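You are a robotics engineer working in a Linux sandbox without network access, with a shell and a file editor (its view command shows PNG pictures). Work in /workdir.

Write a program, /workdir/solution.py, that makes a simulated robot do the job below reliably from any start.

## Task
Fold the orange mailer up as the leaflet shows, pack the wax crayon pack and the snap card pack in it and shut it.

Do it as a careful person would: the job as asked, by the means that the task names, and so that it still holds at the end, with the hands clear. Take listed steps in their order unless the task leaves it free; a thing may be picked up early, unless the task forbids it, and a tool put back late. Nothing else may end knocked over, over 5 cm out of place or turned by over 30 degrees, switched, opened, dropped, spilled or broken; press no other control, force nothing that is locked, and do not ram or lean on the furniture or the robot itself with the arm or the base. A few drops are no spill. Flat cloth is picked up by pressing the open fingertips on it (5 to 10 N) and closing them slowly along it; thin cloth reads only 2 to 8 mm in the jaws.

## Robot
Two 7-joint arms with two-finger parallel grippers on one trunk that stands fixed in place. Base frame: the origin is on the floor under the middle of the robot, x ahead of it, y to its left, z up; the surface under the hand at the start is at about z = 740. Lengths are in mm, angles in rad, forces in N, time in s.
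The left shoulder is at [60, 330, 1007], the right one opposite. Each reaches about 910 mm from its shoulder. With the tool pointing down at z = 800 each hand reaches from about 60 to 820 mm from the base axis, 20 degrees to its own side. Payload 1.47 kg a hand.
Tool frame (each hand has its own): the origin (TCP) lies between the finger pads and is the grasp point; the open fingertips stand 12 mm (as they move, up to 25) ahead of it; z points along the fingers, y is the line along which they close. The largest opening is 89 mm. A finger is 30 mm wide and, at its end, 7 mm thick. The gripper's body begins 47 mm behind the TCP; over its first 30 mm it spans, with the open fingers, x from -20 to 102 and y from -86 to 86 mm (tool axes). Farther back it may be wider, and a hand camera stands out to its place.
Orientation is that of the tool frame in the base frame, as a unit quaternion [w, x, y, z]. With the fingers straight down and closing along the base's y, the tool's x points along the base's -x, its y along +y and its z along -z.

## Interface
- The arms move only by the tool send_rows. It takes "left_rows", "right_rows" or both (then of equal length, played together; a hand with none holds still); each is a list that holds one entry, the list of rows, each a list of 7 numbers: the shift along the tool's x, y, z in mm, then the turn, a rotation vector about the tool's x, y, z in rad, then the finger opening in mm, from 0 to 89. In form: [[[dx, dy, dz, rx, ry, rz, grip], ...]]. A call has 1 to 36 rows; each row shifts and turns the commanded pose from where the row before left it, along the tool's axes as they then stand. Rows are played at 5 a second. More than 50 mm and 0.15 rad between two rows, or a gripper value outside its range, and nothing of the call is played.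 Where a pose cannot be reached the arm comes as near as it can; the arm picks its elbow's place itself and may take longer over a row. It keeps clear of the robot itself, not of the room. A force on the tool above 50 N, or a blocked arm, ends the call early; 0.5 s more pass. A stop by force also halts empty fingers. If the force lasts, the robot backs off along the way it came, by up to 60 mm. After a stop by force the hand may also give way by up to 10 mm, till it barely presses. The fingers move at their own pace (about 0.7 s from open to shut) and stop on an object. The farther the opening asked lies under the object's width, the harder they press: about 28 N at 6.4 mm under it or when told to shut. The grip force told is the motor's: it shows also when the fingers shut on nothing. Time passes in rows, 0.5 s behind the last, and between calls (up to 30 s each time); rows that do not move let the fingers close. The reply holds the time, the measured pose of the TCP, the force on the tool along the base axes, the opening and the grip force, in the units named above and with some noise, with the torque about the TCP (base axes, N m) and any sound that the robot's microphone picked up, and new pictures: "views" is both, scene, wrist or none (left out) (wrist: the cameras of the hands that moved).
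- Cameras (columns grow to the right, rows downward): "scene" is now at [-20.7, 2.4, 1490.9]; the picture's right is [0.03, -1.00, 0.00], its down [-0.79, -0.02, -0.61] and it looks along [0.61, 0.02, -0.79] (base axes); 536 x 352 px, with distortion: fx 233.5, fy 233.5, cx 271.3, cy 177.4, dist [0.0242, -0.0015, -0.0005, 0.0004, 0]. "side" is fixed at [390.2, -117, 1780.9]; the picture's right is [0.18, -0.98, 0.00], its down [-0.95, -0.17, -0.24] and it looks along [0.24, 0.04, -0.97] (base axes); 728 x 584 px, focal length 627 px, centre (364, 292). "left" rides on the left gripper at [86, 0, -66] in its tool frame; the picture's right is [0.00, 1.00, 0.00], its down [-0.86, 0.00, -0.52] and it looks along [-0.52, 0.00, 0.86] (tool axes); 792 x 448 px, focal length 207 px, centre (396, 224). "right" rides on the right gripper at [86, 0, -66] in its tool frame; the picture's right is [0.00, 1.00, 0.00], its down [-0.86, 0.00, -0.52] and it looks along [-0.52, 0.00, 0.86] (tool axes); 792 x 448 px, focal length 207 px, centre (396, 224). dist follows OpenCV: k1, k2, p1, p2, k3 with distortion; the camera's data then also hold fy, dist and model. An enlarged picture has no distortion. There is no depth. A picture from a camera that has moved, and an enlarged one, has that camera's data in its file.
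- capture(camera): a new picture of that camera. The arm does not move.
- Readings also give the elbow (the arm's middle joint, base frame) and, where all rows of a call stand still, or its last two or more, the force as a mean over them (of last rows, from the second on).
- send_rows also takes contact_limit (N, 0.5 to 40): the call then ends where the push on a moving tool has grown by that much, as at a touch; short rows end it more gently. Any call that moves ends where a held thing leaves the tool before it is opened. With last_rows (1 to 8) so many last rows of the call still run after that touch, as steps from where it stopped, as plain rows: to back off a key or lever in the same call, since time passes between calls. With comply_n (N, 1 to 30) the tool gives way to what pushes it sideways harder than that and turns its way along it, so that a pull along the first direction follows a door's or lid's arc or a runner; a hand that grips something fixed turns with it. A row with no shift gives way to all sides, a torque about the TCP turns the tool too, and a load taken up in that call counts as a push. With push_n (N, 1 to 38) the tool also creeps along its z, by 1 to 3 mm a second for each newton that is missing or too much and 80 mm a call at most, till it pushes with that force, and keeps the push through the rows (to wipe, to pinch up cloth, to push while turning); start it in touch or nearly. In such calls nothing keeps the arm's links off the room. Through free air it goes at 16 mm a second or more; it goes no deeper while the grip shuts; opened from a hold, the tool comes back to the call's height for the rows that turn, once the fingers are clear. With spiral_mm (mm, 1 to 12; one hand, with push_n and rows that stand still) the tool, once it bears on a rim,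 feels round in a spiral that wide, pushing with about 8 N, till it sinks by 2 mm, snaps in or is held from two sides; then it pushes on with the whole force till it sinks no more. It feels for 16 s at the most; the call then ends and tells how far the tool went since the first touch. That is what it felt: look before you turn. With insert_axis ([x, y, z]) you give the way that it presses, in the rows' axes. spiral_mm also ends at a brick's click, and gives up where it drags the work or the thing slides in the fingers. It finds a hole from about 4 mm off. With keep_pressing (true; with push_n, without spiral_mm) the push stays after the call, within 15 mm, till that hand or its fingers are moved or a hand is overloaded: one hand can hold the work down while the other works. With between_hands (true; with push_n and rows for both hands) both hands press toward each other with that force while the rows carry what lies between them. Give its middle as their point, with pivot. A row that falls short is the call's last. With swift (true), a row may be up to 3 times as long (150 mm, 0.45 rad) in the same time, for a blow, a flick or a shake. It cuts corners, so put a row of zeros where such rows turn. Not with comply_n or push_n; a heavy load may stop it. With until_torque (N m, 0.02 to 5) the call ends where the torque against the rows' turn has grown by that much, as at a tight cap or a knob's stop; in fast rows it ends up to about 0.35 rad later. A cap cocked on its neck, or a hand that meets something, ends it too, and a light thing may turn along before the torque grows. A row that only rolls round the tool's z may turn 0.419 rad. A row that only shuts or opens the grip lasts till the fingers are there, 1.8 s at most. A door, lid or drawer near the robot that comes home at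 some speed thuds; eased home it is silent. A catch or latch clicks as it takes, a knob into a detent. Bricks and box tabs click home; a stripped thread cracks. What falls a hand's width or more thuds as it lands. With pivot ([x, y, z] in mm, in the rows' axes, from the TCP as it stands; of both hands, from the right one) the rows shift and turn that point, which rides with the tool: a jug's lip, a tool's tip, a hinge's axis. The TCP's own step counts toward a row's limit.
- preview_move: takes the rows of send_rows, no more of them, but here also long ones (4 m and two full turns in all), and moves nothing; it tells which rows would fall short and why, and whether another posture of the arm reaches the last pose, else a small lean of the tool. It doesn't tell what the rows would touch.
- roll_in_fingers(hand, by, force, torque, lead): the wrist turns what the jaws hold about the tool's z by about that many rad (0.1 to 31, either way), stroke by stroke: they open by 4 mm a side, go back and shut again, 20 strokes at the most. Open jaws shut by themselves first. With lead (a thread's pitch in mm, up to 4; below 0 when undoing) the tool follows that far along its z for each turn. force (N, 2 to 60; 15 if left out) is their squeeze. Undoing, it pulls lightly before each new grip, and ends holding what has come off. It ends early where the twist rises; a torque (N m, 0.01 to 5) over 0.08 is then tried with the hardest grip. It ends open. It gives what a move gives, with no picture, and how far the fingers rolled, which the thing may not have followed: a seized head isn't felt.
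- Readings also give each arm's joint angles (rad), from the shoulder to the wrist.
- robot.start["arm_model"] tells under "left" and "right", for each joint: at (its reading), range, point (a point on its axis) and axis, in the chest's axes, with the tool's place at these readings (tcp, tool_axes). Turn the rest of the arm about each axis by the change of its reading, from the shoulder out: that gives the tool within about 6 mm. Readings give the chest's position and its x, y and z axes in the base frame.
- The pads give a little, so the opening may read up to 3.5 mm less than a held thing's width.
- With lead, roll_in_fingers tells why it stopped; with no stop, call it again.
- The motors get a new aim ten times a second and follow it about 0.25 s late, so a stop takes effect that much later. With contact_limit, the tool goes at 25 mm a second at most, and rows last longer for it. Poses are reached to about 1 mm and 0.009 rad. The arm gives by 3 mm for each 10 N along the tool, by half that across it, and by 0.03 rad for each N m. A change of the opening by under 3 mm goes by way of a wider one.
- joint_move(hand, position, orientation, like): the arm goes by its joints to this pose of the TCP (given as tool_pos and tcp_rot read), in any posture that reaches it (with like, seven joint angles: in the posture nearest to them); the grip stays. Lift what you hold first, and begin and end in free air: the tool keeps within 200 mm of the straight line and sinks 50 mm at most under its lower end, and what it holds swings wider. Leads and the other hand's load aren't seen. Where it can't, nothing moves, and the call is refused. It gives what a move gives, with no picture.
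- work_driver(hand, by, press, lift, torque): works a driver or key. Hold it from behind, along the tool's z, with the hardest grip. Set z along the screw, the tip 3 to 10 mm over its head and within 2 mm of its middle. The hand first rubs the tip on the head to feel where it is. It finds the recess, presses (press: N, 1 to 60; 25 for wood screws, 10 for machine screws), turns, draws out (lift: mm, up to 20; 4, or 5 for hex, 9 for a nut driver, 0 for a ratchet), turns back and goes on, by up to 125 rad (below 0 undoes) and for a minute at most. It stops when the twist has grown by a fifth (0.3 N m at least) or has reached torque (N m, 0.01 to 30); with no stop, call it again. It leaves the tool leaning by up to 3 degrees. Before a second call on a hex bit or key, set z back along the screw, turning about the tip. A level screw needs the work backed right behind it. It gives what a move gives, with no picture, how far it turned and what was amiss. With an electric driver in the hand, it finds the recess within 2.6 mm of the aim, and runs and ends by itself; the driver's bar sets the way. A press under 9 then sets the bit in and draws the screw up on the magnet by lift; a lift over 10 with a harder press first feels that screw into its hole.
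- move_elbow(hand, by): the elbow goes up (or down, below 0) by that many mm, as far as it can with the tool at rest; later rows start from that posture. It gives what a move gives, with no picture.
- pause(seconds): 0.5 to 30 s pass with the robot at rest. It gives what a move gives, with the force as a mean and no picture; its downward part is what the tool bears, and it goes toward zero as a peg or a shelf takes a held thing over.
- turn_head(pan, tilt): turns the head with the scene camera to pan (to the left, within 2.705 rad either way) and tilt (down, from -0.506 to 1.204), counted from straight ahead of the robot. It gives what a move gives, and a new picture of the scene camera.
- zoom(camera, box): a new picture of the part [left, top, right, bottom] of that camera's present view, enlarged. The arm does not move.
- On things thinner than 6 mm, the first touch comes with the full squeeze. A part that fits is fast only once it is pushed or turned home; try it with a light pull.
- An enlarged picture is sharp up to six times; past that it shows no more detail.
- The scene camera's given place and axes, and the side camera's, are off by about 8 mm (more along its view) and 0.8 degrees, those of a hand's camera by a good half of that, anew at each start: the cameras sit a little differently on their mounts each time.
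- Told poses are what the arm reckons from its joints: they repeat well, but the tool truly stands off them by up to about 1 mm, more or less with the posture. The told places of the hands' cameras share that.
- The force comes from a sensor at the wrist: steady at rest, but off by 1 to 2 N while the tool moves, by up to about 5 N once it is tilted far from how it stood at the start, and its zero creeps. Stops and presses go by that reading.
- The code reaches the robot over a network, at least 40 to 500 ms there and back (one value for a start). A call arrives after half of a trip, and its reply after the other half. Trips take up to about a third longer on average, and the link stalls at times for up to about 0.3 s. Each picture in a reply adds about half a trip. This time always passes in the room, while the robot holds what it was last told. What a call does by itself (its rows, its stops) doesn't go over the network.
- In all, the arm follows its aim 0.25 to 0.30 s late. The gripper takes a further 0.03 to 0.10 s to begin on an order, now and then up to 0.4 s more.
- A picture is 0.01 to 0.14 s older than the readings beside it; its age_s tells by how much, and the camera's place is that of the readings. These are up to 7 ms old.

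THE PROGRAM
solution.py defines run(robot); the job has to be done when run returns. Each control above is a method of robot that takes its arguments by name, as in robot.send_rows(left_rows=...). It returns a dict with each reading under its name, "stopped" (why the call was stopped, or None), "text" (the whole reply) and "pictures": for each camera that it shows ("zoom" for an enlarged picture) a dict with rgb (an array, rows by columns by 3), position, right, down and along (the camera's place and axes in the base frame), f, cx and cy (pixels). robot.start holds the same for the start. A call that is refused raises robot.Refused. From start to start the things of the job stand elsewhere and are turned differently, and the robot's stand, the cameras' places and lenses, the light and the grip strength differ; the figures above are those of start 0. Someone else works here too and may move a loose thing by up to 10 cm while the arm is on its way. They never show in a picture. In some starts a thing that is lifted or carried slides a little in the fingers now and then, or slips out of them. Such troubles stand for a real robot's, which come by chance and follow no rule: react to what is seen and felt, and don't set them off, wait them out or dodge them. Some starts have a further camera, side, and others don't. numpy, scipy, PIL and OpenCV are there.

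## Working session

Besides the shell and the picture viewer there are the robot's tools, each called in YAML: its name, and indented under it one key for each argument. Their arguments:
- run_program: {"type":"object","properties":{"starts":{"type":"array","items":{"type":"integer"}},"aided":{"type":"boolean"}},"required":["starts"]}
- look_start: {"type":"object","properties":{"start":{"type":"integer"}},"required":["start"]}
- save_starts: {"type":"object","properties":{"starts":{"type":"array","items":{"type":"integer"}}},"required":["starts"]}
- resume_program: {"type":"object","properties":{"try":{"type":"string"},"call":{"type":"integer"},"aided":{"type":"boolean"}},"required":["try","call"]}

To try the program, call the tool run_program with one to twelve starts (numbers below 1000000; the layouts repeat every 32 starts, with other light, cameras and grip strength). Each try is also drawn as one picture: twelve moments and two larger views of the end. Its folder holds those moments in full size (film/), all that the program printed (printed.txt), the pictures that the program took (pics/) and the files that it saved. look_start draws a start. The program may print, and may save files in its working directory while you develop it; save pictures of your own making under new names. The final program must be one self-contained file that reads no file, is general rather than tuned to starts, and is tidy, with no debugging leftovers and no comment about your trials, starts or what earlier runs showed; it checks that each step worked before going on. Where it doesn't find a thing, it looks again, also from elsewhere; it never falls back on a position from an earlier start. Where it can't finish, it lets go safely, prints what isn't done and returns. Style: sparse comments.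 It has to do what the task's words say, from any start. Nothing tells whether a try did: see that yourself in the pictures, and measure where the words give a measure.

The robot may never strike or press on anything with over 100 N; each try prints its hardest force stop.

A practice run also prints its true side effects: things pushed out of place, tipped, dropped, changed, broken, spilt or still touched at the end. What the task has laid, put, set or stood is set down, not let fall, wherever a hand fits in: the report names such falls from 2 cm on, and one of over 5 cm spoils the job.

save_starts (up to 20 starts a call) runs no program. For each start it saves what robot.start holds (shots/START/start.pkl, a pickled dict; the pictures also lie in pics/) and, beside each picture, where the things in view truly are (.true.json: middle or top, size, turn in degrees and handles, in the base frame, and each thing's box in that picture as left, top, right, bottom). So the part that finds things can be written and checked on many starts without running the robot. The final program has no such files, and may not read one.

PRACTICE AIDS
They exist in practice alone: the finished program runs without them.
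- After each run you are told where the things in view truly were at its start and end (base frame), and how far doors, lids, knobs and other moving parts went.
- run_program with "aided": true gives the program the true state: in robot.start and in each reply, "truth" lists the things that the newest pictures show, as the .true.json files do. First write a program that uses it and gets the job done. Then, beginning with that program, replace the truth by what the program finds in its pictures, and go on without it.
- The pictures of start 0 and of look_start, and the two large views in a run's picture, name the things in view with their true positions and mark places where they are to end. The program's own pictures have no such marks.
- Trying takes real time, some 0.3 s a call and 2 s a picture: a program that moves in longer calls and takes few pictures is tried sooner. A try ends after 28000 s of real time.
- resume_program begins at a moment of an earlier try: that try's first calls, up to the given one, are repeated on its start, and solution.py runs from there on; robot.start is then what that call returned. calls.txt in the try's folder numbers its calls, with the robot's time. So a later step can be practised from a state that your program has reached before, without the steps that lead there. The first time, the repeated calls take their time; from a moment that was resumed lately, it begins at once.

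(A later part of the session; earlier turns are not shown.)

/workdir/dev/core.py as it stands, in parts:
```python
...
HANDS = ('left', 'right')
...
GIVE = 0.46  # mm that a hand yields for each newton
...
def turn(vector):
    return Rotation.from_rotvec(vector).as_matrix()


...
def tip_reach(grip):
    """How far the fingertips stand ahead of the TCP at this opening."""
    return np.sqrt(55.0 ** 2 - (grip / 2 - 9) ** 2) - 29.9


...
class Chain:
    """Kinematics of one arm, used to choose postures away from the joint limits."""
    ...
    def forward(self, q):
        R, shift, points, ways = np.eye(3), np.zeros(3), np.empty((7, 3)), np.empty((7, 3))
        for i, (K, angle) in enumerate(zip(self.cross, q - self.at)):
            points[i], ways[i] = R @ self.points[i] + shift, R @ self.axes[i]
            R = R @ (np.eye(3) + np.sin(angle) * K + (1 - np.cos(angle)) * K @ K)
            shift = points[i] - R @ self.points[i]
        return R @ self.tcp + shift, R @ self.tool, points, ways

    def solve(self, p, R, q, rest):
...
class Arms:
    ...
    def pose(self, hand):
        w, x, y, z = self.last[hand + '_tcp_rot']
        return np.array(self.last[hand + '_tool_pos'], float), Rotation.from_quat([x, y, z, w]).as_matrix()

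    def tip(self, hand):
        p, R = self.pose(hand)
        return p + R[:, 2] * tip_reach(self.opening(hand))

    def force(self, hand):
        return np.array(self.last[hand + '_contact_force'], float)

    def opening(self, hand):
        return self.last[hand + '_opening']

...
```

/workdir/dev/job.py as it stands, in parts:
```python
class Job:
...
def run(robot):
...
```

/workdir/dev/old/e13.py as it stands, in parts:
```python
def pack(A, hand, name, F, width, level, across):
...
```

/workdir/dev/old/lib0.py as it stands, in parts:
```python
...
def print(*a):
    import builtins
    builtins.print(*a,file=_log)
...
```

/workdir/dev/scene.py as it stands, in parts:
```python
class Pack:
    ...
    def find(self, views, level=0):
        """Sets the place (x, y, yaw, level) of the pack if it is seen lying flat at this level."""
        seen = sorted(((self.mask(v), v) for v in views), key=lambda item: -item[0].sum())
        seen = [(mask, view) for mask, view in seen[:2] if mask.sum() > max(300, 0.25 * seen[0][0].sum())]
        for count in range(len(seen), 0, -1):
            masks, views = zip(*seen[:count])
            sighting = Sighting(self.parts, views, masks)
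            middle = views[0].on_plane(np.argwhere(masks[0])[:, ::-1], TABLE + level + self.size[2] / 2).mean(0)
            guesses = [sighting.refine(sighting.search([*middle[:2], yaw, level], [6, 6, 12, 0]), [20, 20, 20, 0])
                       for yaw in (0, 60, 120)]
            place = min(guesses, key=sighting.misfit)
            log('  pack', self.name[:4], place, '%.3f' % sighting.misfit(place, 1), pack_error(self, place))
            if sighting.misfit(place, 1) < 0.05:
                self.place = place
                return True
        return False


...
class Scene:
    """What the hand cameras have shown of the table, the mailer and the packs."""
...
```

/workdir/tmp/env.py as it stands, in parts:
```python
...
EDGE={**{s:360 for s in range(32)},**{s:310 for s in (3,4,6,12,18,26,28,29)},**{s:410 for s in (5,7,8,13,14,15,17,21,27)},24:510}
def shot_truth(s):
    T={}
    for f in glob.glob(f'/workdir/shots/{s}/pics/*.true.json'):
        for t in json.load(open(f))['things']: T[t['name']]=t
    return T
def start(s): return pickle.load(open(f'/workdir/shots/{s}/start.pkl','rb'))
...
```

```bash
        tips = {h: F.point(*corners[h][0], 0) for h in HANDS}
        for h in HANDS:
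            reach = np.linalg.norm((tips[h] - A.chains[h].points[0])[:2])
            if not 230 < reach < 695 or (off[h] and tips[h][0] > edge - 20):
                return frames[:i]
            off[h] |= tips[h][0] < edge - 25
        if tips['left'][1] - tips['right'][1] < 125:
            return frames[:i]
    return frames


def slide_blank(A, S, goal):
    """Slides the flat blank toward the goal, caged between two fingertips."""
    F = S.frame()
    options = [dict(zip(HANDS, pair[::k])) for pair in CAGES for k in (1, -1)]
    frames, corners = max(((reachable_part(A, route(F, goal, S.edge), c, S.edge), c) for c in options),
                          key=lambda option: len(option[0]))
    log('stroke', len(frames), len(route(F, goal, S.edge)), corners)
    if len(frames) < 2:
        raise Failure('the blank is out of reach')
    middle = frames[len(frames) // 2]

    def pose(h, G, z, out=0):
        spot, way = corners[h]
        away = np.sign((middle.point(*spot, 0) - A.chains[h].points[0]) @ middle.way(0, 1, 0))
        return at_tip(G.point(*np.add(spot, out * np.array(way)), z), G.tool(-UP, [0, away, 0]))
    A.grip(0, *HANDS)
    for h in HANDS:
        A.swing(h, pose(h, F, 120, 8))
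    A.together({h: [pose(h, F, 35, 8)] for h in HANDS})
    S.glance(*HANDS)
    A.together({h: landing(pose(h, F, 0, 8), 1.8) for h in HANDS})
    st(A, F, 'down')
    height = {h: max(F.local(A.tip(h))[2], -0.5) - 0.7 for h in HANDS}
    S.expect(dict(enumerate([*frames[-1].origin[:2], frames[-1].yaw])))
    A.together({h: [pose(h, F, height[h], out) for out in (8, 5, 2, 0)] for h in HANDS})
    A.together({h: [pose(h, G, height[h]) for G in frames] for h in HANDS})
    st(A, frames[-1], 'moved %s %.0f' % (frames[-1].origin[:2], frames[-1].yaw))
    A.together({h: [A.shifted(h, 120 * UP)] for h in HANDS})


def slide_by_wall(A, S, goal):
    """Slides the mailer to the goal by its front wall."""
    F = S.frame()
    hand = 'left' if F.way(0, 1, 0)[1] + goal.way(0, 1, 0)[1] < -0.3 else 'right'
    F = F.facing([1, side_of(hand), 0])
    R = F.tool(-UP, [1, 0, 0])
    place = F.local(at_tip(F.point(-30, -57 - 37 * cos(S.angle('front')), 38), R)[0])
    A.grip(34, hand)
    A.swing(hand, (F.point(place) + 100 * UP, R, 34))
    A.go(hand, (F.point(place) + 45 * UP, R, 34))
    S.glance(hand)
    A.go(hand, (F.point(place), R, 34))
    A.grip(0, hand)
    st(A, F, 'pinch', [hand])
    if A.opening(hand) < 1.2:
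        raise Snag('the fingers missed the front wall')
    S.expect(dict(enumerate([*goal.origin[:2], F.yaw + wrap(goal.yaw - F.yaw)])))
    A.go(hand, *[(G.point(place), G.tool(-UP, [1, 0, 0]), 0) for G in frames_between(F, goal, 2)])
    A.grip(34, hand)
    A.shift(hand, 110 * UP)
E
cat > dev/walls.py <<'E'


def wall_tool(F, s, e):
    """Tool axes that point at the front (s = -1) or back (1) wall from outside, e degrees downward."""
    return F.tool([0, -s * cos(e), -sin(e)], [1, 0, 0])


def on_wall(F, s, u, a, r, out):
    """The point r up a wall that is folded by a degrees, and out from its middle plane."""
    return F.point(u, s * (57 + r * cos(a) + out * sin(a)), 1.3 + r * sin(a) - out * cos(a))


def under_edge(F, s, u, a, length):
    R = wall_tool(F, s, 45)
    return at_tip(on_wall(F, s, u, a, length, 1.3) + 20 * R[:, 2] - 13 * F.way(0, -s * sin(45), cos(45)), R)


def on_face(F, s, u, a, e, r=40):
    return at_tip(on_wall(F, s, u, a, r, 1.3 + 6 * abs(cos(a - e))), wall_tool(F, s, e))


def get_under(pose, out):
    return [(pose[0] + out + 90 * UP, *pose[1:]), (pose[0] + out, *pose[1:]), pose]


def hold_down(A, S, hand, pose, newtons):
    A.go(hand, raised(pose, 70))
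    S.glance(hand)
    A.press(hand, pose, newtons)
    st(A, S.frame(), 'hold', [hand])
    if A.force(hand)[2] < 10 or abs(A.tip(hand)[2] - TABLE - 5) > 8:
        raise Snag("the finger doesn't bear on the mailer's floor")


def crease_wall(A, F, hand, s, u, e, depth):
    """Presses a wall far over and keeps it there, so that it springs back to about upright."""
    aim = depth + 4
    for _ in range(5):
        A.go(hand, on_face(F, s, u, aim, e))
        A.wait(1.5)
        _, v, z = F.local(A.tip(hand))
        reached = np.degrees(np.arctan2(z - 1.3, s * v - 57)) + 1.9 + 8.6 * abs(cos(150 - e))
        st(A, F, 'aim %.0f reached %.0f' % (aim, reached), [hand])
        aim = min(aim + np.clip(depth - reached, -6, 8), 178)
    A.go(hand, *[on_face(F, s, u, a, np.interp(a, (90, 135), (min(e, 45), e))) for a in steps(160, 72, 11)],
         at_tip(F.point(u, s * 125, 40), wall_tool(F, s, min(e, 45))))


def wall_hands(S):
    """The mailer's frame with u away from the robot, and the hands at its front and back."""
    F = S.frame().facing([1, 0, 0])
    back = 'left' if F.way(0, 1, 0)[1] > 0 else 'right'
    return F, other(back), back


def fold_front(A, S):
    F, front, back = wall_hands(S)
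    R, slant = wall_tool(F, 1, 45), wall_tool(F, -1, 45)
    lane = lane_at(F, (0, -119, 0), (1, 0, 0), S.edge - 25)
    if S.angle('front') < 22:
        lift = [*get_under(under_edge(F, -1, lane, -3, 62), F.way(0, -32, 0)),
                *[under_edge(F, -1, lane, a, 62) for a in (*steps(-3, 62, 8), 48, 35)],
                at_tip(F.point(lane, -132, 13), slant)]
    else:
        lift = [at_tip(F.point(-32, -150, z), slant) for z in (80, 13)]
    A.grip(0, *HANDS)
    A.swing(back, at_tip(F.point(-40, 100, 110), R))
    A.swing(front, raised(lift[0], 40))
    hold_down(A, S, back, at_tip(F.point(-40, 22, 6.7), R), 22)
    S.expect({'front': 89, ('front ear', 1): -25, ('front ear', -1): -25})
    A.go(front, *lift, at_tip(F.point(-32, -132, 13), slant))
    st(A, F, 'lifted', [front])
    A.go(front, *[under_edge(F, -1, -32, a, 62) for a in steps(26, 60, 9)],
         *[on_face(F, -1, -32, a, np.interp(a, (90, 135), (45, 55))) for a in steps(60, 135, 9)])
    crease_wall(A, F, front, -1, -32, 55, 150.5)
    A.together({front: [A.shifted(front, F.way(0, -40, 120))],
                back: [A.shifted(back, 10 * UP), A.shifted(back, F.way(0, 110, 110))]})


def fold_back(A, S):
    F, front, back = wall_hands(S)
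    R, low = F.tool(-UP, [0, -1, 0]), wall_tool(F, 1, 30)
    lane = min(lane_at(F, (0, 215, 0), (1, 0, 0), S.edge - 25), -97)
    length = 166 + 0.35 * (lane + 97)
    if S.angle('back') < 22:
        lift = [*get_under(under_edge(F, 1, lane, -2, length), F.way(0, 32, 0)),
                *[under_edge(F, 1, lane, a, length) for a in steps(-2, 60, 7)],
                *[on_face(F, 1, lane, a, 45, length - 22) for a in (*steps(60, 95, 9), *steps(95, 45, 12))],
                at_tip(F.point(lane, 215, 70), low), at_tip(F.point(lane, 185, 32), low)]
    else:
        lift = [at_tip(F.point(-20, 320, z), low) for z in (90, 28)]
    A.grip(0, *HANDS)
    A.swing(back, raised(lift[0], 50))
    A.swing(front, at_tip(F.point(-20, -25, 130), R))
    hold_down(A, S, front, at_tip(F.point(-20, -25, 2.5), R), 24)
    S.expect({'back': 86, 'lid': -46, ('back ear', 1): -35, ('back ear', -1): -35})
    A.go(back, *lift, at_tip(F.point(-20, 165, 28), low))
    st(A, F, 'lifted', [back])
    A.go(back, on_face(F, 1, -20, 70, 30), step=15)
    A.go(back, *[on_face(F, 1, -20, a, np.interp(a, (70, 135), (30, 36))) for a in steps(70, 135, 9)])
    crease_wall(A, F, back, 1, -20, 36, 157)
    A.go(back, at_tip(F.point(-20, 215, 35), low), at_tip(F.point(-20, 270, 90), low))
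    A.go(front, A.shifted(front, 10 * UP), A.shifted(front, 170 * UP))
E
cat > dev/sides.py <<'E'


def side_tool(F, e):
    """Tool axes that point at the side wall at +u from outside, e degrees downward."""
    return F.tool([-cos(e), 0, -sin(e)], [0, 1, 0])


def side_frame(S, hand):
    return S.frame().facing([0, side_of(hand), 0])


def hold_floor(A, S, F, hand):
    spot = at_tip(F.point(-35, 0, 6.4), F.tool([sin(15), 0, -cos(15)], [-1, 0, 0]))
    A.swing(hand, raised(spot, 130))
    hold_down(A, S, hand, spot, 22)


def leave_side(A, F, hand):
    holder = other(hand)
    A.together({hand: [A.shifted(hand, F.way(10, 0, 30)), A.shifted(hand, F.way(60, 0, 110))],
                holder: [A.shifted(holder, F.way(by)) for by in ((0, 0, 12), (-20, 0, 130), (-150, 0, 150))]})


def on_ear(F, t, a):
    """The finger against the front (t = -1) or back (1) ear when that is folded by a degrees."""
    d = np.interp(a, (0, 90), (36, 48)) if a <= 90 else np.interp(a, (90, 150), (18, 36))
    u, v = 93.7 + d * cos(a) + 1.3 * sin(a), 57 - d * sin(a) + 1.3 * cos(a)
    v += 15 + 16 * min(0, sin(a)) if a <= 90 else -15
    return at_tip(F.point(u, t * v, 22), side_tool(F, 35))


def fold_ears(A, S, hand):
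    F = side_frame(S, hand)
    R = side_tool(F, 35)
    A.grip(0, *HANDS)
    hold_floor(A, S, F, other(hand))
    A.swing(hand, at_tip(F.point(200, -120, 120), R))
    for t, ear in ((-1, 'front ear'), (1, 'back ear')):
        S.expect({(ear, F.mirror): 90, ear.split()[0]: 81})
        A.go(hand, at_tip(F.point(185, t * 112, 24), R), at_tip(F.point(128, t * 112, 22), R),
             *[on_ear(F, t, a) for a in steps(-15, 90, 12)])
        A.go(hand, *[on_ear(F, t, a) for a in steps(90, 162, 12)])
        st(A, F, 'e160', [hand])
        A.wait(3)
        A.go(hand, *[on_ear(F, t, a) for a in steps(162, 90, 24)], at_tip(F.point(170, t * 24, 24), R))
    leave_side(A, F, hand)


def under_side(F, v, a):
    R = side_tool(F, 45)
    rim = F.point(93 + 133 * cos(a) + 1.3 * sin(a), v, 1.3 + 133 * sin(a) - 1.3 * cos(a))
    return at_tip(rim + 20 * R[:, 2] - 13 * F.way(-sin(45), 0, cos(45)), R)


def by_finger(F, finger, u, z, e, grip, v=-15):
    """The pose that puts the gripping side of the inner (1) or outer (-1) fingertip at this point."""
    return at_tip(F.point(u, v, z) - finger * grip / 2 * F.way(-sin(e), 0, cos(e)), side_tool(F, e), grip)


def nudge_back_wall(A, F, hand):
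    """Sweeps the lid forward from behind, which brings the back wall upright."""
    def spots(*points):
        return [at_tip(F.point(p), side_tool(F, 35)) for p in points]
    A.go(hand, *spots((175, 120, 130), (175, 235, 135), (55, 235, 135), (55, 190, 135)))
    A.go(hand, *spots((55, 115, 150)), step=15)
    A.go(hand, *spots((55, 215, 135)), step=15)
    st(A, F, 'nudged', [hand])
    A.go(hand, *spots((55, 235, 135), (175, 235, 135), (230, 60, 110)))


def roll_side(A, S, hand):
    """Raises an outer side wall, rolls the inner one over the ears and presses its tabs into the floor."""
    F = side_frame(S, hand)
    lane = lane_at(F, (226, 0, 0), (0, 1, 0), S.edge - 24)
    A.grip(0, *HANDS)
    hold_floor(A, S, F, other(hand))
    A.swing(hand, at_tip(F.point(240, -20, 130), side_tool(F, 45)))
    if S.angle('outer', -F.mirror) < 45:
        nudge_back_wall(A, F, hand)
    S.expect({'front': 89, 'back': 88, **{(part, F.mirror): 90 for part in ('outer', 'top', 'inner')}})
    A.go(hand, *get_under(under_side(F, lane, -3), F.way(32, 0, 0)),
         *[under_side(F, lane, a) for a in steps(-3, 58, 7)],
         *[by_finger(F, 1, 93 + 115 * cos(a) + 6 * sin(a), 1.3 + 115 * sin(a) - 6 * cos(a), 45, 0,
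                     np.interp(a, (58, 88), (lane, -15))) for a in steps(58, 88, 6)],
         *[by_finger(F, 1, u, z, 45, grip) for u, z, grip in ((108, 112, 0), (112, 108, 25), (108, 106, 48))])
    st(A, F, 'open', [hand])
    over = []
    for b in steps(0, 90, 10):
        along, out = np.interp(b, (0, 90), (43, 33)), np.interp(b, (0, 60), (6, 1.5))
        over.append(by_finger(F, 1, 93 - along * sin(b) + out * cos(b), 64.3 + along * cos(b) + out * sin(b),
                              np.interp(b, (0, 90), (45, 62)), 48))
    A.go(hand, *over)

    def astride(*rows):
        return [by_finger(F, -1, *row) for row in rows]
    A.go(hand, *astride((99, 39, 66, 48), (98, 36, 72, 48), (96, 32, 78, 42), (96, 27, 84, 42), (96, 24, 90, 36),
                        (96, 22, 90, 30)))
    st(A, F, 'g30', [hand])
    clicks = A.clicks
    A.go(hand, *astride((93, 24, 90, 30), (93, 26, 90, 25), (93, 28, 90, 21), (93, 30, 90, 17), (94, 32, 90, 13),
                        (94, 33, 90, 9), (89.5, 32, 90, 0)))
    st(A, F, 'g0', [hand])
    for depth in (12, 4, 4, 4):
        A.shift(hand, -depth * UP, step=4)
        st(A, F, 'down', [hand])
        if A.clicks > clicks or A.force(hand)[2] > 32:
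            break
    A.go(hand, *astride((89.5, 25, 90, 0), (104.5, 25, 90, 30), (104.5, 90, 90, 30), (88, 90, 90, 0)))
    A.go(hand, *landing(by_finger(F, -1, 88, 65.5, 90, 0), 8.5)[2:])
    st(A, F, 'top', [hand])
    A.shift(hand, 12 * UP)
    leave_side(A, F, hand)
E
cat > dev/packs.py <<'E'


def leaning(way, lean):
    return axes(-UP * cos(lean) + way * sin(lean), way)


def on_pack(pack, middle, way, lean):
    """The pose of a hand that grasps the pack across its width, with the camera toward this way."""
    return at_tip(middle + (4 + 15 * sin(lean)) * UP, leaning(way, lean), pack.size[1])[:2]


def grasp_of(A, hand, pack, lean):
    x, y, yaw, level = pack.place
    middle, way = np.array([x, y, TABLE + level]), np.array([cos(yaw), sin(yaw), 0])
    return on_pack(pack, middle, way * np.sign(way @ (middle - A.chains[hand].points[0])), lean)


def hand_for(pack):
    return 'left' if pack.place[1] > 0 else 'right'


def can_grasp(A, pack, lean):
    chain = A.chains[hand_for(pack)]
    p, R = grasp_of(A, chain.hand, pack, lean)
    spare = 25 * unit((p - chain.points[0]) * (1, 1, 0))
    return all(chain.posture(p + spare + height * UP, R)[1] < 2e-3 for height in (0, 110))


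def locate(S, pack):
    if pack.find(S.views):
        return
    for x, height in ((S.edge + 150, 300), (S.edge + 300, 330), (S.edge + 40, 330)):
        if pack.find(S.watch(x, height)):
            return
    raise Failure(f"the {pack.name} can't be seen lying on the table")


def pick(A, S, hand, pack, lean):
    """Grasps a pack, looking at it again on the way down until it stays where it is."""
    width = pack.size[1]
    p, R = grasp_of(A, hand, pack, lean)
    A.grip(width + 24, hand)
    A.swing(hand, (p + 110 * UP, R, 0))
    for height in (110, 30, 30, 30, 30):
        A.go(hand, (p + height * UP, R, width + 24))
        if not pack.find([S.view(hand)]):
            raise Snag(f'the {pack.name} has gone')
        (before, Q), (p, R) = (p, R), grasp_of(A, hand, pack, lean)
        if R[:, 0] @ Q[:, 0] < 0:
            raise Snag(f'the {pack.name} has been turned')
        if height == 30 and np.linalg.norm(p - before) < 4:
            break
    if A.go(hand, (p + 24 * UP, R, width + 24), (p, R, width + 24), contact_limit=7):
        raise Snag('a finger came down on something')
    A.grip(width - 8, hand)
    st(A, S.frame(), 'grasp', [hand])
    check_held(A, hand, pack)


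def check_held(A, hand, pack):
    if not -4.5 < A.opening(hand) - pack.size[1] < 4:
        raise Snag(f"the {pack.name} isn't in the fingers")


def set_down(A, hand, pack, p, R):
    grip = A.aim[hand][2]
    A.go(hand, (p + 8 * UP, R, grip), step=30)
    check_held(A, hand, pack)
    A.go(hand, (p - 3 * UP, R, grip), contact_limit=3)
    A.grip(pack.size[1] + 7, hand)


def park(A, S, pack):
    """Moves a pack, just above the table, to a bare place at the side."""
    hand = hand_for(pack)
    spots = [np.array([S.edge + x, side_of(hand) * y, TABLE]) for y in (410, 380, 450) for x in (150, 230, 90)]
    spot = next((s for s in spots if S.is_bare(s) or np.linalg.norm(s[:2] - pack.place[:2]) < 110), None)
    lean = next((a for a in (0, 15, 30, 45, 55) if can_grasp(A, pack, a)), None)
    log('park', pack.name, pack.place, spot, lean)
    if spot is None or lean is None:
        raise Failure(f"the {pack.name} can't be moved out of the way")
    pick(A, S, hand, pack, lean)
    p, R = on_pack(pack, spot, np.array([1, 0, 0]), lean)
    A.go(hand, A.shifted(hand, 12 * UP), (p + 12 * UP, R, A.aim[hand][2]), step=30)
    set_down(A, hand, pack, p, R)
    A.shift(hand, 110 * UP)


def stow(A, S, pack, level, way, lean):
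    """Lays a pack in the box, coming in from the side below the open lid."""
    hand = hand_for(pack)
    F = S.frame().facing([0, -side_of(hand), 0])
    p, R = on_pack(pack, F.point(0, 4, level), F.way(way), lean)
    above, beside = p + (78 - level) * UP, p + F.way(-210, 0, 0)
    pick(A, S, hand, pack, lean)
    grip = A.aim[hand][2]
    A.go(hand, A.shifted(hand, 12 * UP), (beside + (12 - level) * UP, R, grip), step=30)
    check_held(A, hand, pack)
    S.glance(other(hand))
    A.go(hand, (beside + (78 - level) * UP + F.way(50, 0, 0), R, grip), (above, R, grip), (above, R, grip), step=30)
    set_down(A, hand, pack, p, R)
    st(A, F, 'put', [hand])
    A.go(hand, (above + 12 * UP, R, A.aim[hand][2]))
    pack.find([S.view(hand)], level)
    A.shift(hand, F.way(-230, 0, 30))
E
cat > dev/lid.py <<'E'


def on_wing(F, tilt, fold, grip, back=0, lean=15):
    """The pose of a hand that pinches the wing at +u, with the lid tilt degrees past upright."""
    along, inward = F.way(0, -sin(tilt), cos(tilt)), F.way(0, -cos(tilt), -sin(tilt))
    outward = F.way(cos(fold), 0, 0) + inward * sin(fold)
    R = axes(-along * cos(lean) - outward * sin(lean), along * sin(lean) - outward * cos(lean))
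    tip = F.point(82, 57, 63.3) + np.interp(lean, (15, 70), (66, 62)) * along
    tip += np.interp(lean, (15, 70), (29, 22)) * outward
    return at_tip(tip - back * R[:, 2], R)[0], R, grip


def behind_box(F, z, v=72):
    """The finger stands behind the back wall, and its knuckle bears on the lid."""
    R = F.tool([-sin(18), sin(10), -cos(18)], [1, 0, 0])
    return at_tip(F.point(-38, v, 63) + (63 - z) * R[:, 2], R)


def flap_point(F, fold, u, d, tilt=49):
    return F.point(u, 57 - 110 * sin(tilt) - d * sin(tilt + fold), 63.3 + 110 * cos(tilt) + d * cos(tilt + fold))


def level_tool(F, a):
    return F.tool([-1, 0, 0], [0, sin(a), -cos(a)])


def on_flap(F, fold, u, grip=0):
    R = level_tool(F, 49 + fold)
    return at_tip(flap_point(F, fold, u, 40), R)[0], R, grip


def against_flap(F, point):
    return at_tip(point + F.way(0, -18, 10.5), level_tool(F, 100))


def tuck_wings(A, S):
    """Both hands fold the wings and lower the lid until the wings are between the side walls."""
    sides = {h: side_frame(S, h) for h in HANDS}
    tilt, lean = S.angle('back') + S.angle('lid') - 90, np.interp(S.values[0], (500, 560), (70, 80))
    A.grip(44, *HANDS)
    for h in HANDS:
        A.swing(h, on_wing(sides[h], tilt, 0, 44, 80, lean))
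    S.glance(*HANDS)
    A.together({h: [on_wing(sides[h], tilt, 0, 44, 0, lean)] for h in HANDS}, step=30)
    A.grip(0, *HANDS)
    st(A, sides['right'], 'pinch')
    if min(map(A.opening, HANDS)) < 1.2:
        raise Snag('the fingers missed a wing')
    S.expect({'lid': 91, 'flap': 88, ('wing', 1): 89, ('wing', -1): 89})
    A.together({h: [on_wing(sides[h], t, 0, 0, 0, lean) for t in steps(tilt, 0, 6)] for h in HANDS})
    for h in HANDS:
        A.grip(16, h)
        A.go(h, *[on_wing(sides[h], 0, 0, 16, 0, a) for a in steps(lean, 15, 8)])
        A.grip(0, h)
    st(A, sides['right'], 'upright')
    A.together({h: [on_wing(sides[h], 0, w, 0) for w in steps(0, 93, 6)] for h in HANDS})
    st(A, sides['right'], 'folded')
    A.together({h: [on_wing(sides[h], t, np.interp(t, (20, 40), (93, 90)), 0) for t in steps(0, 48, 4)] for h in HANDS})
    st(A, sides['right'], 'lowered')


def tuck_flap(A, S):
    """The left hand keeps the lid down while the right one folds the flap and leads it behind the front wall."""
    L, R = (side_frame(S, h) for h in HANDS)

    def let_go(hand, F, grip):
        A.grip(14, hand)
        A.go(hand, on_wing(F, 48, 90, 14, 45), step=15)
        A.shift(hand, F.way(130, 0, 30), grip)
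    let_go('left', L, 0)
    A.swing('left', raised(behind_box(L, 60, 110), 110))
    A.go('left', behind_box(L, 68, 82), behind_box(L, 60, 73), behind_box(L, 56), behind_box(L, 54))
    A.grip(14, 'right')
    A.go('left', behind_box(L, 51), step=3)
    let_go('right', R, 30)
    st(A, R, 'held')
    A.swing('right', on_flap(R, 0, 170, 30))
    A.go('right', on_flap(R, 0, 60, 30), step=30)
    A.grip(0, 'right')
    st(A, R, 'pinch')
    A.go('right', *[on_flap(R, f, 60) for f in steps(0, 91, 7)])
    A.wait(3)
    A.go('right', *[on_flap(R, f, 60) for f in steps(91, 51, 7)])
    A.grip(20, 'right')
    A.go('right', on_flap(R, 51, 100, 20), *[against_flap(R, flap_point(R, 25, u, 30)) for u in (100, 100, 48)], step=25)
    st(A, R, 'over')
    A.go('right', *[against_flap(R, flap_point(R, f, 48, np.interp(f, (50, 80), (38, 43)))) for f in steps(40, 128, 7)])
    st(A, R, 'f128')
    for k in (1, 2, 3):
        A.together({'left': [behind_box(L, 51 - 7.5 * j) for j in (k - 0.5, k)],
                    'right': [against_flap(R, R.point(48, -30 - 4 * j, 91 - 4.5 * j)) for j in (k - 0.5, k)]})
        st(A, R, 'k%d' % k)
    A.go('right', A.shifted('right', R.way(0, -22, 3)), A.shifted('right', R.way(130, -22, 20)), step=20)
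    A.go('left', A.shifted('left', L.way(0, 10, 20)), A.shifted('left', L.way(60, 30, 120)), step=15)
    st(A, R, 'free')


def press_lid(A, S):
    F = side_frame(S, 'left')
    top = at_tip(F.point(0, -35, 64.5), F.tool(-UP, [1, 0, 0]))
    A.go('left', raised(top, 110), raised(top, 70))
    A.go('left', raised(top, -3), step=8)
    st(A, F, 'top')
    A.go('left', raised(top, 6), raised(top, 12), raised(top, 110), step=15)
E
cat > dev/job.py <<'E'


class Job:
    def __init__(self, robot):
        self.A = Arms(robot)
        self.S = Scene(self.A)
        self.cards = Pack('snap card pack', (82, 56, 19), (255, 315, 0.27, (0.5, -1, 0.5)))
        self.crayons = Pack('wax crayon pack', (95, 52, 18), (138, 200, 0.27, (-1, 0.5, 0.5)))
        self.mishaps = Snag, robot.Refused

    def back_off(self):
        """Lets go and draws both hands back along their fingers and up."""
        A = self.A
        for hand in sorted(HANDS, key=lambda h: A.force(h)[2]):
            A.aim[hand] = (*A.pose(hand), A.aim[hand][2])
            try:
                if A.opening(hand) > max(1.2, A.aim[hand][2] + 1):
                    A.grip(min(89, A.opening(hand) + 12), hand)
                if A.tip(hand)[2] < TABLE + 190:
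                    A.shift(hand, -60 * A.aim[hand][1][:, 2], step=15)
                    A.shift(hand, max(0, TABLE + 150 - A.tip(hand)[2]) * UP, step=25)
            except self.mishaps:
                pass

    def achieve(self, aim, done, act, tries=3):
        """Acts and looks until the aim is seen to be reached."""
        for _ in range(tries):
            if done():
                return
            try:
                act()
            except self.mishaps as mishap:
                print(f'{aim}: {mishap}')
                log('SNAG', aim, str(mishap)[:200])
                self.back_off()
            self.S.look()
            mark(self, aim)
        if not done():
            raise Failure(f'failed to {aim}')

    def clear_away(self, pack, frames):
        """Keeps a pack off the blank's way and out of the hands' room."""
        A, S = self.A, self.S
        outline = np.vstack(list(CLOUDS.values()))[::5]

        def clear():
            locate(S, pack)
            middle = np.array([*pack.place[:2], TABLE])
            gap = min((np.linalg.norm(outline - F.local(middle), axis=1).min() for F in frames), default=100)
            return abs(middle[1]) > 335 and gap > 66 and can_grasp(A, pack, 0)
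        self.achieve(f'move the {pack.name} aside', clear, lambda: park(A, S, pack))

    def bring(self, x, y, yaw, slack):
        A, S, goal = self.A, self.S, Frame([x, y, TABLE], yaw)

        def there():
            return abs(S.values[0] - x) < slack and abs(S.values[1] - y) < 25 and abs(wrap(S.values[2] - yaw)) < 3

        def slide():
            if S.angle('front') > 45:
                return slide_by_wall(A, S, goal)
            for pack in (self.cards, self.crayons):
                self.clear_away(pack, route(S.frame(), goal, S.edge))
            slide_blank(A, S, goal)
        self.achieve('slide the mailer into place', there, slide, 5)

    def fold_walls(self):
        A, S = self.A, self.S
        side = 1 if abs(wrap(S.values[2])) < 90 else -1
        for wall, fold in (('front', fold_front), ('back', fold_back)):
            def act():
                self.bring(max(S.edge + 74, 394), -40 * side, -90 + 90 * side, 6)
                fold(A, S)
            self.achieve(f'fold up the {wall} wall', lambda: S.angle(wall) > 74, act)

    def fold_ears(self):
        A, S = self.A, self.S
        for hand in HANDS[::-1]:
            def act():
                self.bring(max(S.edge + 75, 455), 0, -90, 25)
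                fold_ears(A, S, hand)
            self.achieve('fold in the ears',
                         lambda: min(S.angle(ear, -side_of(hand)) for ear in ('front ear', 'back ear')) > 55, act)

    def roll_sides(self):
        A, S = self.A, self.S
        for hand in HANDS:
            def act():
                self.bring(S.edge + 15, 0, -90, 6)
                roll_side(A, S, hand)
            self.achieve('roll in the side walls',
                         lambda: min(S.angle(part, -side_of(hand)) for part in ('outer', 'top', 'inner')) > 70, act, 1)

    def pack_up(self):
        A, S = self.A, self.S
        self.bring(max(S.edge + 45, 480), 0, -90, 20)
        for pack, level, way, lean in ((self.cards, CARD, (0, 1, 0), 15), (self.crayons, CARD + 19, (1, 0, 0), 0)):
            def act():
                self.clear_away(pack, [])
                stow(A, S, pack, level, way, lean)
            self.achieve(f'pack the {pack.name}',
                         lambda: pack.place[3] > 0 and np.linalg.norm(pack.place[:2] - S.values[:2]) < 25, act)

    def shut(self):
        A, S = self.A, self.S

        def act():
            tuck_wings(A, S)
            tuck_flap(A, S)
            press_lid(A, S)
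        self.achieve('shut the lid', lambda: S.angle('lid') > 84, act, 1)


def run(robot):
    job = Job(Spy(robot))
    stages = [('find the mailer', job.S.survey), ('fold up the walls', job.fold_walls),
              ('fold in the ears', job.fold_ears), ('roll in the side walls', job.roll_sides),
              ('pack both packs', job.pack_up), ('shut the lid', job.shut)]
    stages = resume(job, stages)
    for i, (_, stage) in enumerate(stages):
        try:
            stage()
        except (Failure, *job.mishaps) as reason:
            job.back_off()
            print(f'Stopped: {reason}. Not done: {", ".join(name for name, _ in stages[i:])}.')
            log('FAILED', reason)
            return
    print('The mailer is folded, packed and shut.')
    log('DONE')
E
cat > dev/devtools.py <<'E'

# ---- dev tools
import time, re, builtins, pickle, base64, zlib
np.set_printoptions(precision=1, suppress=True, linewidth=200)
_log = open('log.txt', 'w', buffering=1)
TRUTH = {}
RESUME = None
def log(*a): builtins.print(re.sub(r'\[ +', '[', re.sub(' +', ' ', ' '.join(map(str, a)))), file=_log)
SHORT={'front wall':'FW','back wall':'BW','left front ear':'LFE','right front ear':'RFE','left back ear':'LBE','right back ear':'RBE','left outer wall':'LO','right outer wall':'RO','left wall top':'LT','right wall top':'RT','left inner wall':'LI','right inner wall':'RI','left lid wing':'LW','right lid wing':'RW','tuck flap':'TF'}
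MINE=['FW','BW','lid','TF','RO','RT','RI','RFE','RBE','RW','LO','LT','LI','LFE','LBE','LW']
def true_angles(): return {SHORT.get(n[14:],n[14:]):t['now'] for n,t in TRUTH.items() if 'now' in t}
def ang():
    s=''; m=TRUTH.get('orange mailer')
    if m: s+='%d,%d,%d y%d t%d | '%(*m['centre'],m['yaw'],m['tilt'])
    now=true_angles(); s+=' '.join('%s=%.0f'%(n,a) for n,a in sorted(now.items()) if abs(a-ang.told.get(n,0))>2.5)
    ang.told.update({n:a for n,a in now.items() if abs(a-ang.told.get(n,0))>2.5})
    return s
ang.told={}
def st(A,F,tag='',hands=HANDS):
    r=A.last; s='%s c%d'%(tag,A.robot.n)
    for h in hands:
        e=np.linalg.norm(A.pose(h)[0]-A.aim[h][0])
        s+=' %s%s F%s'%(h[0].upper(),np.round(F.local(A.tip(h))).astype(int),np.round(A.force(h)@F.R).astype(int))+(' e%.0f'%e if e>2 else '')+(' o%.1f'%A.opening(h) if A.opening(h)>0.5 else '')
    log(s,'|',ang())
def pack_error(pack,place):
    t=TRUTH.get(pack.name)
    return t and 'err %s z%d t%d'%(np.r_[place[:2]-t['centre'][:2],wrap(2*(place[2]-t['yaw']))/2],t['centre'][2],t['tilt'])
def report(S,values,sighting):
    m=TRUTH.get('orange mailer'); now=true_angles()
    err=m and np.r_[values[:2]-m['centre'][:2],wrap(values[2]-m['yaw'])]
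    log('  look',values[:3],'%.3f'%sighting.misfit(values,1),'err',err,' '.join('%s=%.0f(%.0f)'%(n,a,now.get(n,np.nan)) for n,a in zip(MINE,values[3:]) if (abs(a-now[n])>5 if n in now else abs(a)>5)))
class Spy:
    def __init__(self, robot):
        self.r=robot; self.start=robot.start; self.n=RESUME['n'] if RESUME else 0; self.Refused=robot.Refused
        TRUTH.update({t['name']:t for t in robot.start.get('truth',[])})
    def __getattr__(self, name):
        def call(**k):
            r=getattr(self.r,name)(**k); self.n+=1
            new={t['name']:t for t in r.get('truth',[])}
            for n in ('orange mailer','snap card pack','wax crayon pack'):
                if n in new and n in TRUTH and name!='send_rows' and np.linalg.norm(np.subtract(new[n]['centre'],TRUTH[n]['centre']))>15: log('JUMP',self.n,n,TRUTH[n]['centre'],new[n]['centre'])
            TRUTH.update(new)
            m=re.search(r'[^\n]*out of reach[^\n]*',r.get('text',''))
            if m: log('REACH',self.n,m.group(0)[:260],*[np.round(r[h+'_joint angles'],1) for h in HANDS])
            if r.get('stopped') and 'contact_limit' not in k: log('STOP',self.n,r['stopped'][:160])
            m=re.search(r'heard[^\n;]*',r.get('text',''))
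            if m: log('SOUND',self.n,m.group(0)[:160])
            if name=='capture': builtins.print(self.n,k['camera'],ang.told and repr({**true_angles(),'pose':TRUTH['orange mailer']['centre']+[TRUTH['orange mailer']['yaw']]}),file=open('captures.txt','a'))
            return r
        return call
def mark(job,tag):
    A,S=job.A,job.S
    log('MARK',tag,'call',A.robot.n,'t=%.0f'%A.last['t'],ang())
    pickle.dump(dict(n=A.robot.n,grips={h:float(A.aim[h][2]) for h in HANDS},mounts={h:m.tolist() for h,m in S.mounts.items()},values=S.values.tolist(),edge=float(S.edge),
        packs=[None if p.place is None else p.place.tolist() for p in (job.cards,job.crayons)]),open('state_%d.pkl'%A.robot.n,'wb'))
def resume(job,stages):
    if not RESUME: return stages
    A,S,r=job.A,job.S,RESUME
    A.last={**A.last,**A.robot.pause(seconds=0.5)}
    for h in HANDS: A.aim[h]=(*A.pose(h),r['grips'][h]); S.mounts[h][:]=r['mounts'][h]
    S.values,S.edge=np.array(r['values']),r['edge']
    for p,place in zip((job.cards,job.crayons),r['packs']): p.place=None if place is None else np.array(place)
    S.views=[S.view(h) for h in HANDS]
    return stages[r['stage']:r.get('until',99)]
E
cat > mk.sh <<'E'
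#!/bin/bash
# mk.sh [run call stage [until]]
cd /workdir; cat dev/{core,devtools,sight,scene,cage,walls,sides,packs,lid,job}.py > solution.py
if [ -n "$1" ]; then python3 - "$@" <<'P'
import sys,pickle,glob
r=pickle.load(open(glob.glob(f'/workdir/runs/{sys.argv[1]}*/state_{sys.argv[2]}.pkl')[0],'rb')); r['stage']=int(sys.argv[3])
if len(sys.argv)>4: r['until']=int(sys.argv[4])
open('/workdir/solution.py','a').write(f'\nRESUME = {r!r}\n')
P
fi
python3 -m py_compile solution.py
E
./mk.sh; python3 -m pyflakes solution.py 2>&1 | head
cat > tmp/env.py <<'E'
import sys,pickle,json,glob,time,os
sys.path.insert(0,'/workdir/dev')
os.chdir('/workdir/tmp')
for n in 'core devtools sight scene cage walls sides packs lid job'.split(): exec(compile(open(f'/workdir/dev/{n}.py').read(),n,'exec'))
os.chdir('/workdir'); _log=sys.stdout
from util import load, sheet
EDGE={**{s:360 for s in range(32)},**{s:310 for s in (3,4,6,12,18,26,28,29)},**{s:410 for s in (5,7,8,13,14,15,17,21,27)},24:510}
def shot_truth(s):
    T={}
    for f in glob.glob(f'/workdir/shots/{s}/pics/*.true.json'):
        for t in json.load(open(f))['things']: T[t['name']]=t
    return T
def start(s): return pickle.load(open(f'/workdir/shots/{s}/start.pkl','rb'))
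def overlay(view,parts,mask=None):
    im=np.uint8(view.rgb[...,::-1]*255).copy()
    if mask is not None: cv2.drawContours(im,cv2.findContours(mask,cv2.RETR_LIST,cv2.CHAIN_APPROX_NONE)[0],-1,(255,0,0),1)
    for p in view.project(np.vstack(parts)):
        if view.inside(p): cv2.circle(im,tuple(np.int32(np.round(p*8))),8,(0,255,255),-1,cv2.LINE_AA,3)
    return im
class Fake:
    Refused=KeyError
    def __init__(self,s): self.start=start(s)
E
cat > tmp/t1.py <<'E'
exec(open('/workdir/tmp/env.py').read())
for s in range(0,32):
    job=Job(Fake(s)); S=job.S; TRUTH.clear(); TRUTH.update(shot_truth(s)); m=TRUTH['orange mailer']; t0=time.time()
    views=[View(job.A.last['pictures'][h],S.mounts[h]) for h in HANDS]
    _log=open('/dev/null','w'); v=S.find_blank(views); t1=time.time()
    out=[None if v is None else np.r_[v[:2]-m['centre'][:2],wrap(v[2]-m['yaw'])]]
    for p in (job.cards,job.crayons): out.append(p.find(views) and pack_error(p,p.place)[4:-8]); out.append(p.place is not None and next((a for a in (0,15,30,45,55) if can_grasp(job.A,p,a)),None))
    S.views=views
    print(s,*out,table_edge(views),EDGE[s],[int(S.is_bare(np.array([EDGE[s]+150,y,740]))) for y in (410,-410)],np.diff([t0,t1,time.time()]))
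E
python3 tmp/t1.py
```

```text
python3.13: No module named pyflakes
0 [-0.2  0.6 -0.3] [2.  2.5 0.8] 0 [2.6 2.2 0.1] 0 359.0 360 [1, 1] [1.6 1.1]
1 [4.1 1.9 0.3] [ 2.  -6.8 -5. ] 0 [ 3.   5.7 -1.8] 0 358.0 360 [1, 1] [1.5 1. ]
2 [-5.9  1.5  0.5] [-4.2 -1.6 -2.7] 0 [-4.9  3.8 -0.8] 0 353.0 360 [1, 1] [1.4 1. ]
3 [ 1.7 -0.3  0.3] [1.4 0.5 2. ] 0 [1.8 0.8 0.1] 0 311.0 310 [1, 0] [1.5 1. ]
4 [2.  1.7 0.1] [3.1 3.3 0. ] 0 [ 2.1  4.1 -1. ] 0 312.0 310 [0, 1] [1.4 1.1]
5 [ 6.6 -3.   0.1] [ 4.5 -2.  -2.1] 0 [ 8.1 -2.8  0.1] 0 413.0 410 [0, 0] [1.4 1. ]
6 [-1.8 -3.8 -0.2] [-1.7 -6.6  9.2] 0 [ 1.  -4.4 -0.2] 0 308.0 310 [0, 1] [1.4 1.1]
7 [-1.4 -0.6 -0. ] [-3.   0.3 -0.8] 0 [-1.4 -2.  -0.5] 0 406.0 410 [0, 0] [1.2 0.9]
8 [ 0.1 -0.4  0.3] [ 3.6 -2.1  4.7] 0 [2.5 1.1 0.7] 0 409.0 410 [0, 1] [1.3 0.9]
9 [-2.6 -2.5  0.4] [ 0.7 -5.1 -0.6] 0 [-0.9 -2.1  0.4] 0 357.0 360 [0, 1] [1.3 1. ]
10 [ 2.5  1.5 -0. ] [ 3.  -1.7 -3.2] 0 [ 4.6  2.  -0.4] 0 361.0 360 [0, 1] [1.4 0.8]
11 [0.3 0.3 0.3] [ 4.3 -2.  -3.2] 0 [4.  4.3 0.1] 0 360.0 360 [0, 1] [1.7 1.2]
12 [ 3.8 -2.7  0.6] [ 5.1 -1.3  0.3] 0 [3.5 0.5 2.9] 0 316.0 310 [1, 1] [1.4 0.8]
13 [ 4.8 -4.8  0.2] [ 3.5 -8.5 -0.5] 0 [ 6.3 -4.  -0.2] 0 413.0 410 [0, 1] [1.6 1.1]
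14 [-5.  -0.4 -0.1] [ 0.  -0.7 -0.2] 0 [-4.1 -1.  -0.3] 0 403.0 410 [1, 1] [1.4 1.1]
15 [ 4.4 -0.8 -0.3] [ 3.9 -9.9  0.3] 0 [ 8.   2.2 -0.2] 0 402.5 410 [0, 1] [1.6 0.9]
16 [1.4 4.2 0. ] [ 1.2 -0.  -2.5] 0 [2.7 7.4 0.1] 0 361.0 360 [1, 0] [1.4 1.1]
17 [-0.2  1.  -0.5] [ 5.6 -0.9 -4.9] 0 [3.5 6.9 1.9] 0 406.0 410 [1, 1] [1.6 1. ]
18 [ 1.   0.3 -0.7] [ 1.5 -2.   0.8] 0 [ 2.7  1.4 -0.8] 0 310.0 310 [1, 1] [1.4 0.9]
19 [-3.8  2.2  0.4] [-1.3  1.8  0.6] 0 [-0.9  7.6 -1.9] 0 355.0 360 [0, 1] [1.5 0.9]
20 [2.  1.4 0. ] [ 1.2 -2.9  2.9] 0 [ 4.6  3.8 -6.7] 0 359.0 360 [0, 1] [1.3 0.9]
21 [3.7 4.9 0.1] [7.4 0.8 5.4] 0 [4.1 6.6 4.3] 0 412.0 410 [0, 1] [1.5 0.8]
22 [-1.2 -3.5 -0.3] [-1.6 -4.4 -0.7] 0 [ 1.1  1.7 -0.1] 0 357.0 360 [1, 1] [1.3 0.8]
23 [ 2.  -0.7  0.4] [ 2.2 -3.   1.9] 0 [ 4.   0.  -1.2] 0 362.0 360 [0, 1] [1.3 0.8]
24 [ 0.8  0.6 -0.6] [ 1.5 -6.5 -1.6] 45 [ 5.2  4.7 -5.2] 0 503.0 510 [0, 1] [1.5 1.2]
25 [-2.1 -2.5  0.3] [-1.7 -6.2  0.3] 0 [-0.4 -0.2  1.5] 0 357.0 360 [0, 1] [1.4 1.1]
26 [5.8 5.3 0.3] [7.6 5.8 0.3] 0 [ 6.1  7.  -4.5] 0 316.0 310 [0, 1] [1.6 1. ]
27 [ 4.   2.  -0.5] [ 6.1 -3.9 -5.8] 0 [ 5.   1.4 -0.8] 0 412.0 410 [0, 1] [1.4 0.9]
28 [ 2.4  0.  -0.3] [ 5.2 -1.1  7.3] 0 [1.9 0.5 0.1] 0 313.0 310 [1, 1] [1.4 1.1]
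29 [ 0.7  0.1 -0.1] [ 1.  -0.7 -1.1] 0 [1.6 1.  1.9] 0 310.0 310 [1, 1] [1.4 1.1]
30 [-2.   2.  -0.2] [-0.6  2.7  4.8] 0 [-2.5  3.5 -0. ] 0 356.0 360 [0, 0] [1.2 0.8]
31 [ 2.1  0.9 -0.5] [ 2.7  0.4 -0.7] 0 [ 3.9  1.6 -1. ] 0 361.0 360 [0, 1] [1.2 1. ]scene:23: RuntimeWarning: overflow encountered in scalar negative
```

```bash
cd /workdir; sed -i 's/key=lambda item: -item\[0\].sum())/key=lambda item: item[0].sum(), reverse=True)/' dev/scene.py
cat > tmp/dry.py <<'E'
exec(open('/workdir/tmp/env.py').read())
import inspect
class Dry:
    Refused=KeyError
    def __init__(self,s):
        self.start=S=start(s); self.ch={h:Chain(S,h) for h in HANDS}; self.n=0; self.t=0; self.bad={}
        self.q={h:np.array(S[h+'_joint angles']) for h in HANDS}; self.g={h:88.8 for h in HANDS}
        self.p={h:self.ch[h].forward(self.q[h])[:2] for h in HANDS}; self.hold={h:0 for h in HANDS}
        self.start={**S,**self.reply()}; self.swings=[]
    def reply(self):
        r={'stopped':None,'text':'','t':self.t}; self.n+=1
        for h in HANDS:
            p,R=self.p[h]; x,y,z,w=Rotation.from_matrix(R).as_quat(); tip=p+R[:,2]*tip_reach(self.g[h]); p=p.copy(); f=0
            if self.g[h]==0 and tip[2]<742.5 and tip[0]>self.edge_: f=(742.5-tip[2])/GIVE; p[2]+=742.5-tip[2]
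            g=self.g[h]; g=2.9 if g==0 else g+8 if g in (48,44) and self.where().startswith(('pick','park','stow')) else g
            r.update({h+'_tool_pos':p,h+'_tcp_rot':[w,x,y,z],h+'_opening':g,h+'_contact_force':[0,0,f*1.5],h+'_joint angles':self.q[h]})
        return r
    edge_=0
    def where(self):
        return next(('%s:%d'%(f.function,f.lineno) for f in inspect.stack(0) if f.filename in ('cage','walls','sides','packs','lid','scene')),'')
    def flag(self,h,q,e):
        c=self.ch[h]; m=np.minimum(q-c.low,c.high-q); k=int(m.argmin())
        if e>3e-3 or m[k]<0.06 or abs(q[5])<0.12:
            key=(self.where(),h[0],'q%d'%(k+1) if m[k]<0.06 else 'sing' if e<3e-3 else 'reach'); self.bad[key]=max(self.bad.get(key,0),e*300)
    def send_rows(self,left_rows=None,right_rows=None,**k):
        for h,rows in (('left',left_rows),('right',right_rows)):
            for row in rows[0] if rows else []:
                assert np.linalg.norm(row[:3])<=50 and np.linalg.norm(row[3:6])<=.15 and 0<=row[6]<=89,row
                p,R=self.p[h]; self.p[h]=p+R@row[:3],R@turn(row[3:6]); self.g[h]=row[6]
                self.q[h],e=self.ch[h].solve(*self.p[h],self.q[h],self.q[h]); self.flag(h,self.q[h],e)
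        self.t+=len((left_rows or right_rows)[0])/5+1
        return self.reply()
    def joint_move(self,hand,position,orientation,like):
        w,x,y,z=orientation; a=self.q[hand]; self.p[hand]=np.array(position),Rotation.from_quat([x,y,z,w]).as_matrix()
        self.q[hand],e=self.ch[hand].solve(*self.p[hand],np.array(like),np.array(like)); self.flag(hand,self.q[hand],e); self.t+=2+abs(a-self.q[hand]).max()
        tips=np.array([(lambda f:f[0]+24*f[1][:,2])(self.ch[hand].forward(a+(self.q[hand]-a)*k)) for k in np.linspace(0,1,15)])
        line=np.linspace(tips[0],tips[-1],15); dip=min(tips[0,2],tips[-1,2])-tips[:,2].min(); off=np.linalg.norm(tips-line,axis=1).max()
        if dip>12 or off>90: self.bad[(self.where(),hand[0],'dip%.0f off%.0f'%(dip,off))]=0
        return self.reply()
    def pause(self,seconds): self.t+=seconds; return self.reply()
def st(*a): pass
def mark(*a): pass
def log(*a):
    if a[0] in ('FAILED','SNAG') or a[0] in ('stroke','park') and len(sys.argv)<4: builtins.print('  ',*a)
Scene.view=lambda s,h:None; Scene.glance=lambda s,*h:None; Scene.is_bare=lambda s,p:True
def match(S,views):
    v=S.values.copy(); v[list(S.expected)]=list(S.expected.values()); return v
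Scene.match=match; Pack.find=lambda p,v,level=0:True
Scene.find_blank=lambda S,v:np.r_[T['orange mailer']['centre'][:2],T['orange mailer']['yaw'],np.zeros(16)]
_sd=set_down
def set_down(A,hand,pack,p,R):
    _sd(A,hand,pack,p,R); pack.place=np.r_[p[:2],np.degrees(np.arctan2(R[1,0],R[0,0])),0 if abs(p[1])>100 else 3]
for s in map(int,sys.argv[1:]):
    T=shot_truth(s); table_edge=lambda v:EDGE[s]; r=Dry(s); r.edge_=EDGE[s]
    _J=Job.__init__ if '_J' not in globals() else _J
    def init(job,robot):
        _J(job,robot)
        for p in (job.cards,job.crayons): p.place=np.r_[T[p.name]['centre'][:2],T[p.name]['yaw'],0.]
    Job.__init__=init; Spy=lambda r:r
    run(r); print(s,'edge',EDGE[s],'t=%.0f calls %d'%(r.t,r.n),'; '.join('%s %s %s'%k+(' %.0f'%v if v>1 else '') for k,v in r.bad.items()))
E
time python3 tmp/dry.py 0 24
```

```text
   park wax crayon pack [614. 295. 163.   0.] [510. 410. 740.] 0
move the wax crayon pack aside: the wax crayon pack isn't in the fingers
   SNAG move the wax crayon pack aside the wax crayon pack isn't in the fingers
   park wax crayon pack [614. 295. 163.   0.] [510. 410. 740.] 0
move the wax crayon pack aside: the wax crayon pack isn't in the fingers
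   SNAG move the wax crayon pack aside the wax crayon pack isn't in the fingers
   park wax crayon pack [614. 295. 163.   0.] [510. 410. 740.] 0
move the wax crayon pack aside: the wax crayon pack isn't in the fingers
   SNAG move the wax crayon pack aside the wax crayon pack isn't in the fingers
Stopped: failed to move the wax crayon pack aside. Not done: fold up the walls, fold in the ears, roll in the side walls, pack both packs, shut the lid.
   FAILED failed to move the wax crayon pack aside
0 edge 360 t=76 calls 42 survey:111 r q7; survey:115 r q7; watch:91 r dip18 off27
   park snap card pack [ 845. -157.   58.    0.] [ 660. -410.  740.] 45
move the snap card pack aside: the snap card pack isn't in the fingers
   SNAG move the snap card pack aside the snap card pack isn't in the fingers
   park snap card pack [ 845. -157.   58.    0.] [ 660. -410.  740.] 45
move the snap card pack aside: the snap card pack isn't in the fingers
   SNAG move the snap card pack aside the snap card pack isn't in the fingers
   park snap card pack [ 845. -157.   58.    0.] [ 660. -410.  740.] 45
move the snap card pack aside: the snap card pack isn't in the fingers
   SNAG move the snap card pack aside the snap card pack isn't in the fingers
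Stopped: failed to move the snap card pack aside. Not done: fold up the walls, fold in the ears, roll in the side walls, pack both packs, shut the lid.
   FAILED failed to move the snap card pack aside
24 edge 510 t=87 calls 42 survey:111 l q7; survey:111 r q7 12; survey:115 l q7; survey:115 r q7; watch:91 l dip0 off234; watch:91 r dip0 off233; park:84 r sing; watch:91 r dip0 off93
real	0m3.229s
user	0m3.250s
sys	0m0.083s
```

```bash
cd /workdir; sed -i "s/ and self.where().startswith(('pick','park','stow')) else g/ else g/" tmp/dry.py; time python3 tmp/dry.py 0 24 3 14 2>&1 | cut -c1-900
```

```text
The mailer is folded, packed and shut.
0 edge 360 t=578 calls 256 survey:111 r q7; survey:115 r q7; watch:91 r dip18 off27; tuck_flap:71 l dip0 off97; tuck_flap:77 r dip86 off308
Stopped: the blank is out of reach. Not done: fold up the walls, fold in the ears, roll in the side walls, pack both packs, shut the lid.
   FAILED the blank is out of reach
24 edge 510 t=62 calls 30 survey:111 l q7; survey:111 r q7 12; survey:115 l q7; survey:115 r q7; watch:91 l dip0 off234; watch:91 r dip0 off233; park:84 r sing; watch:91 r dip0 off97
The mailer is folded, packed and shut.
3 edge 310 t=582 calls 257 watch:91 r dip0 off158; pick:53 r sing; pick:55 r sing; stow:97 r sing; tuck_flap:71 l dip0 off97; tuck_flap:77 r dip86 off308
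The mailer is folded, packed and shut.
14 edge 410 t=584 calls 257 survey:111 l q7 27; survey:115 l q7; watch:91 l dip0 off173; tuck_flap:71 l dip0 off97; tuck_flap:77 r dip86 off308
real	0m15.620s
user	0m15.604s
sys	0m0.079s
```

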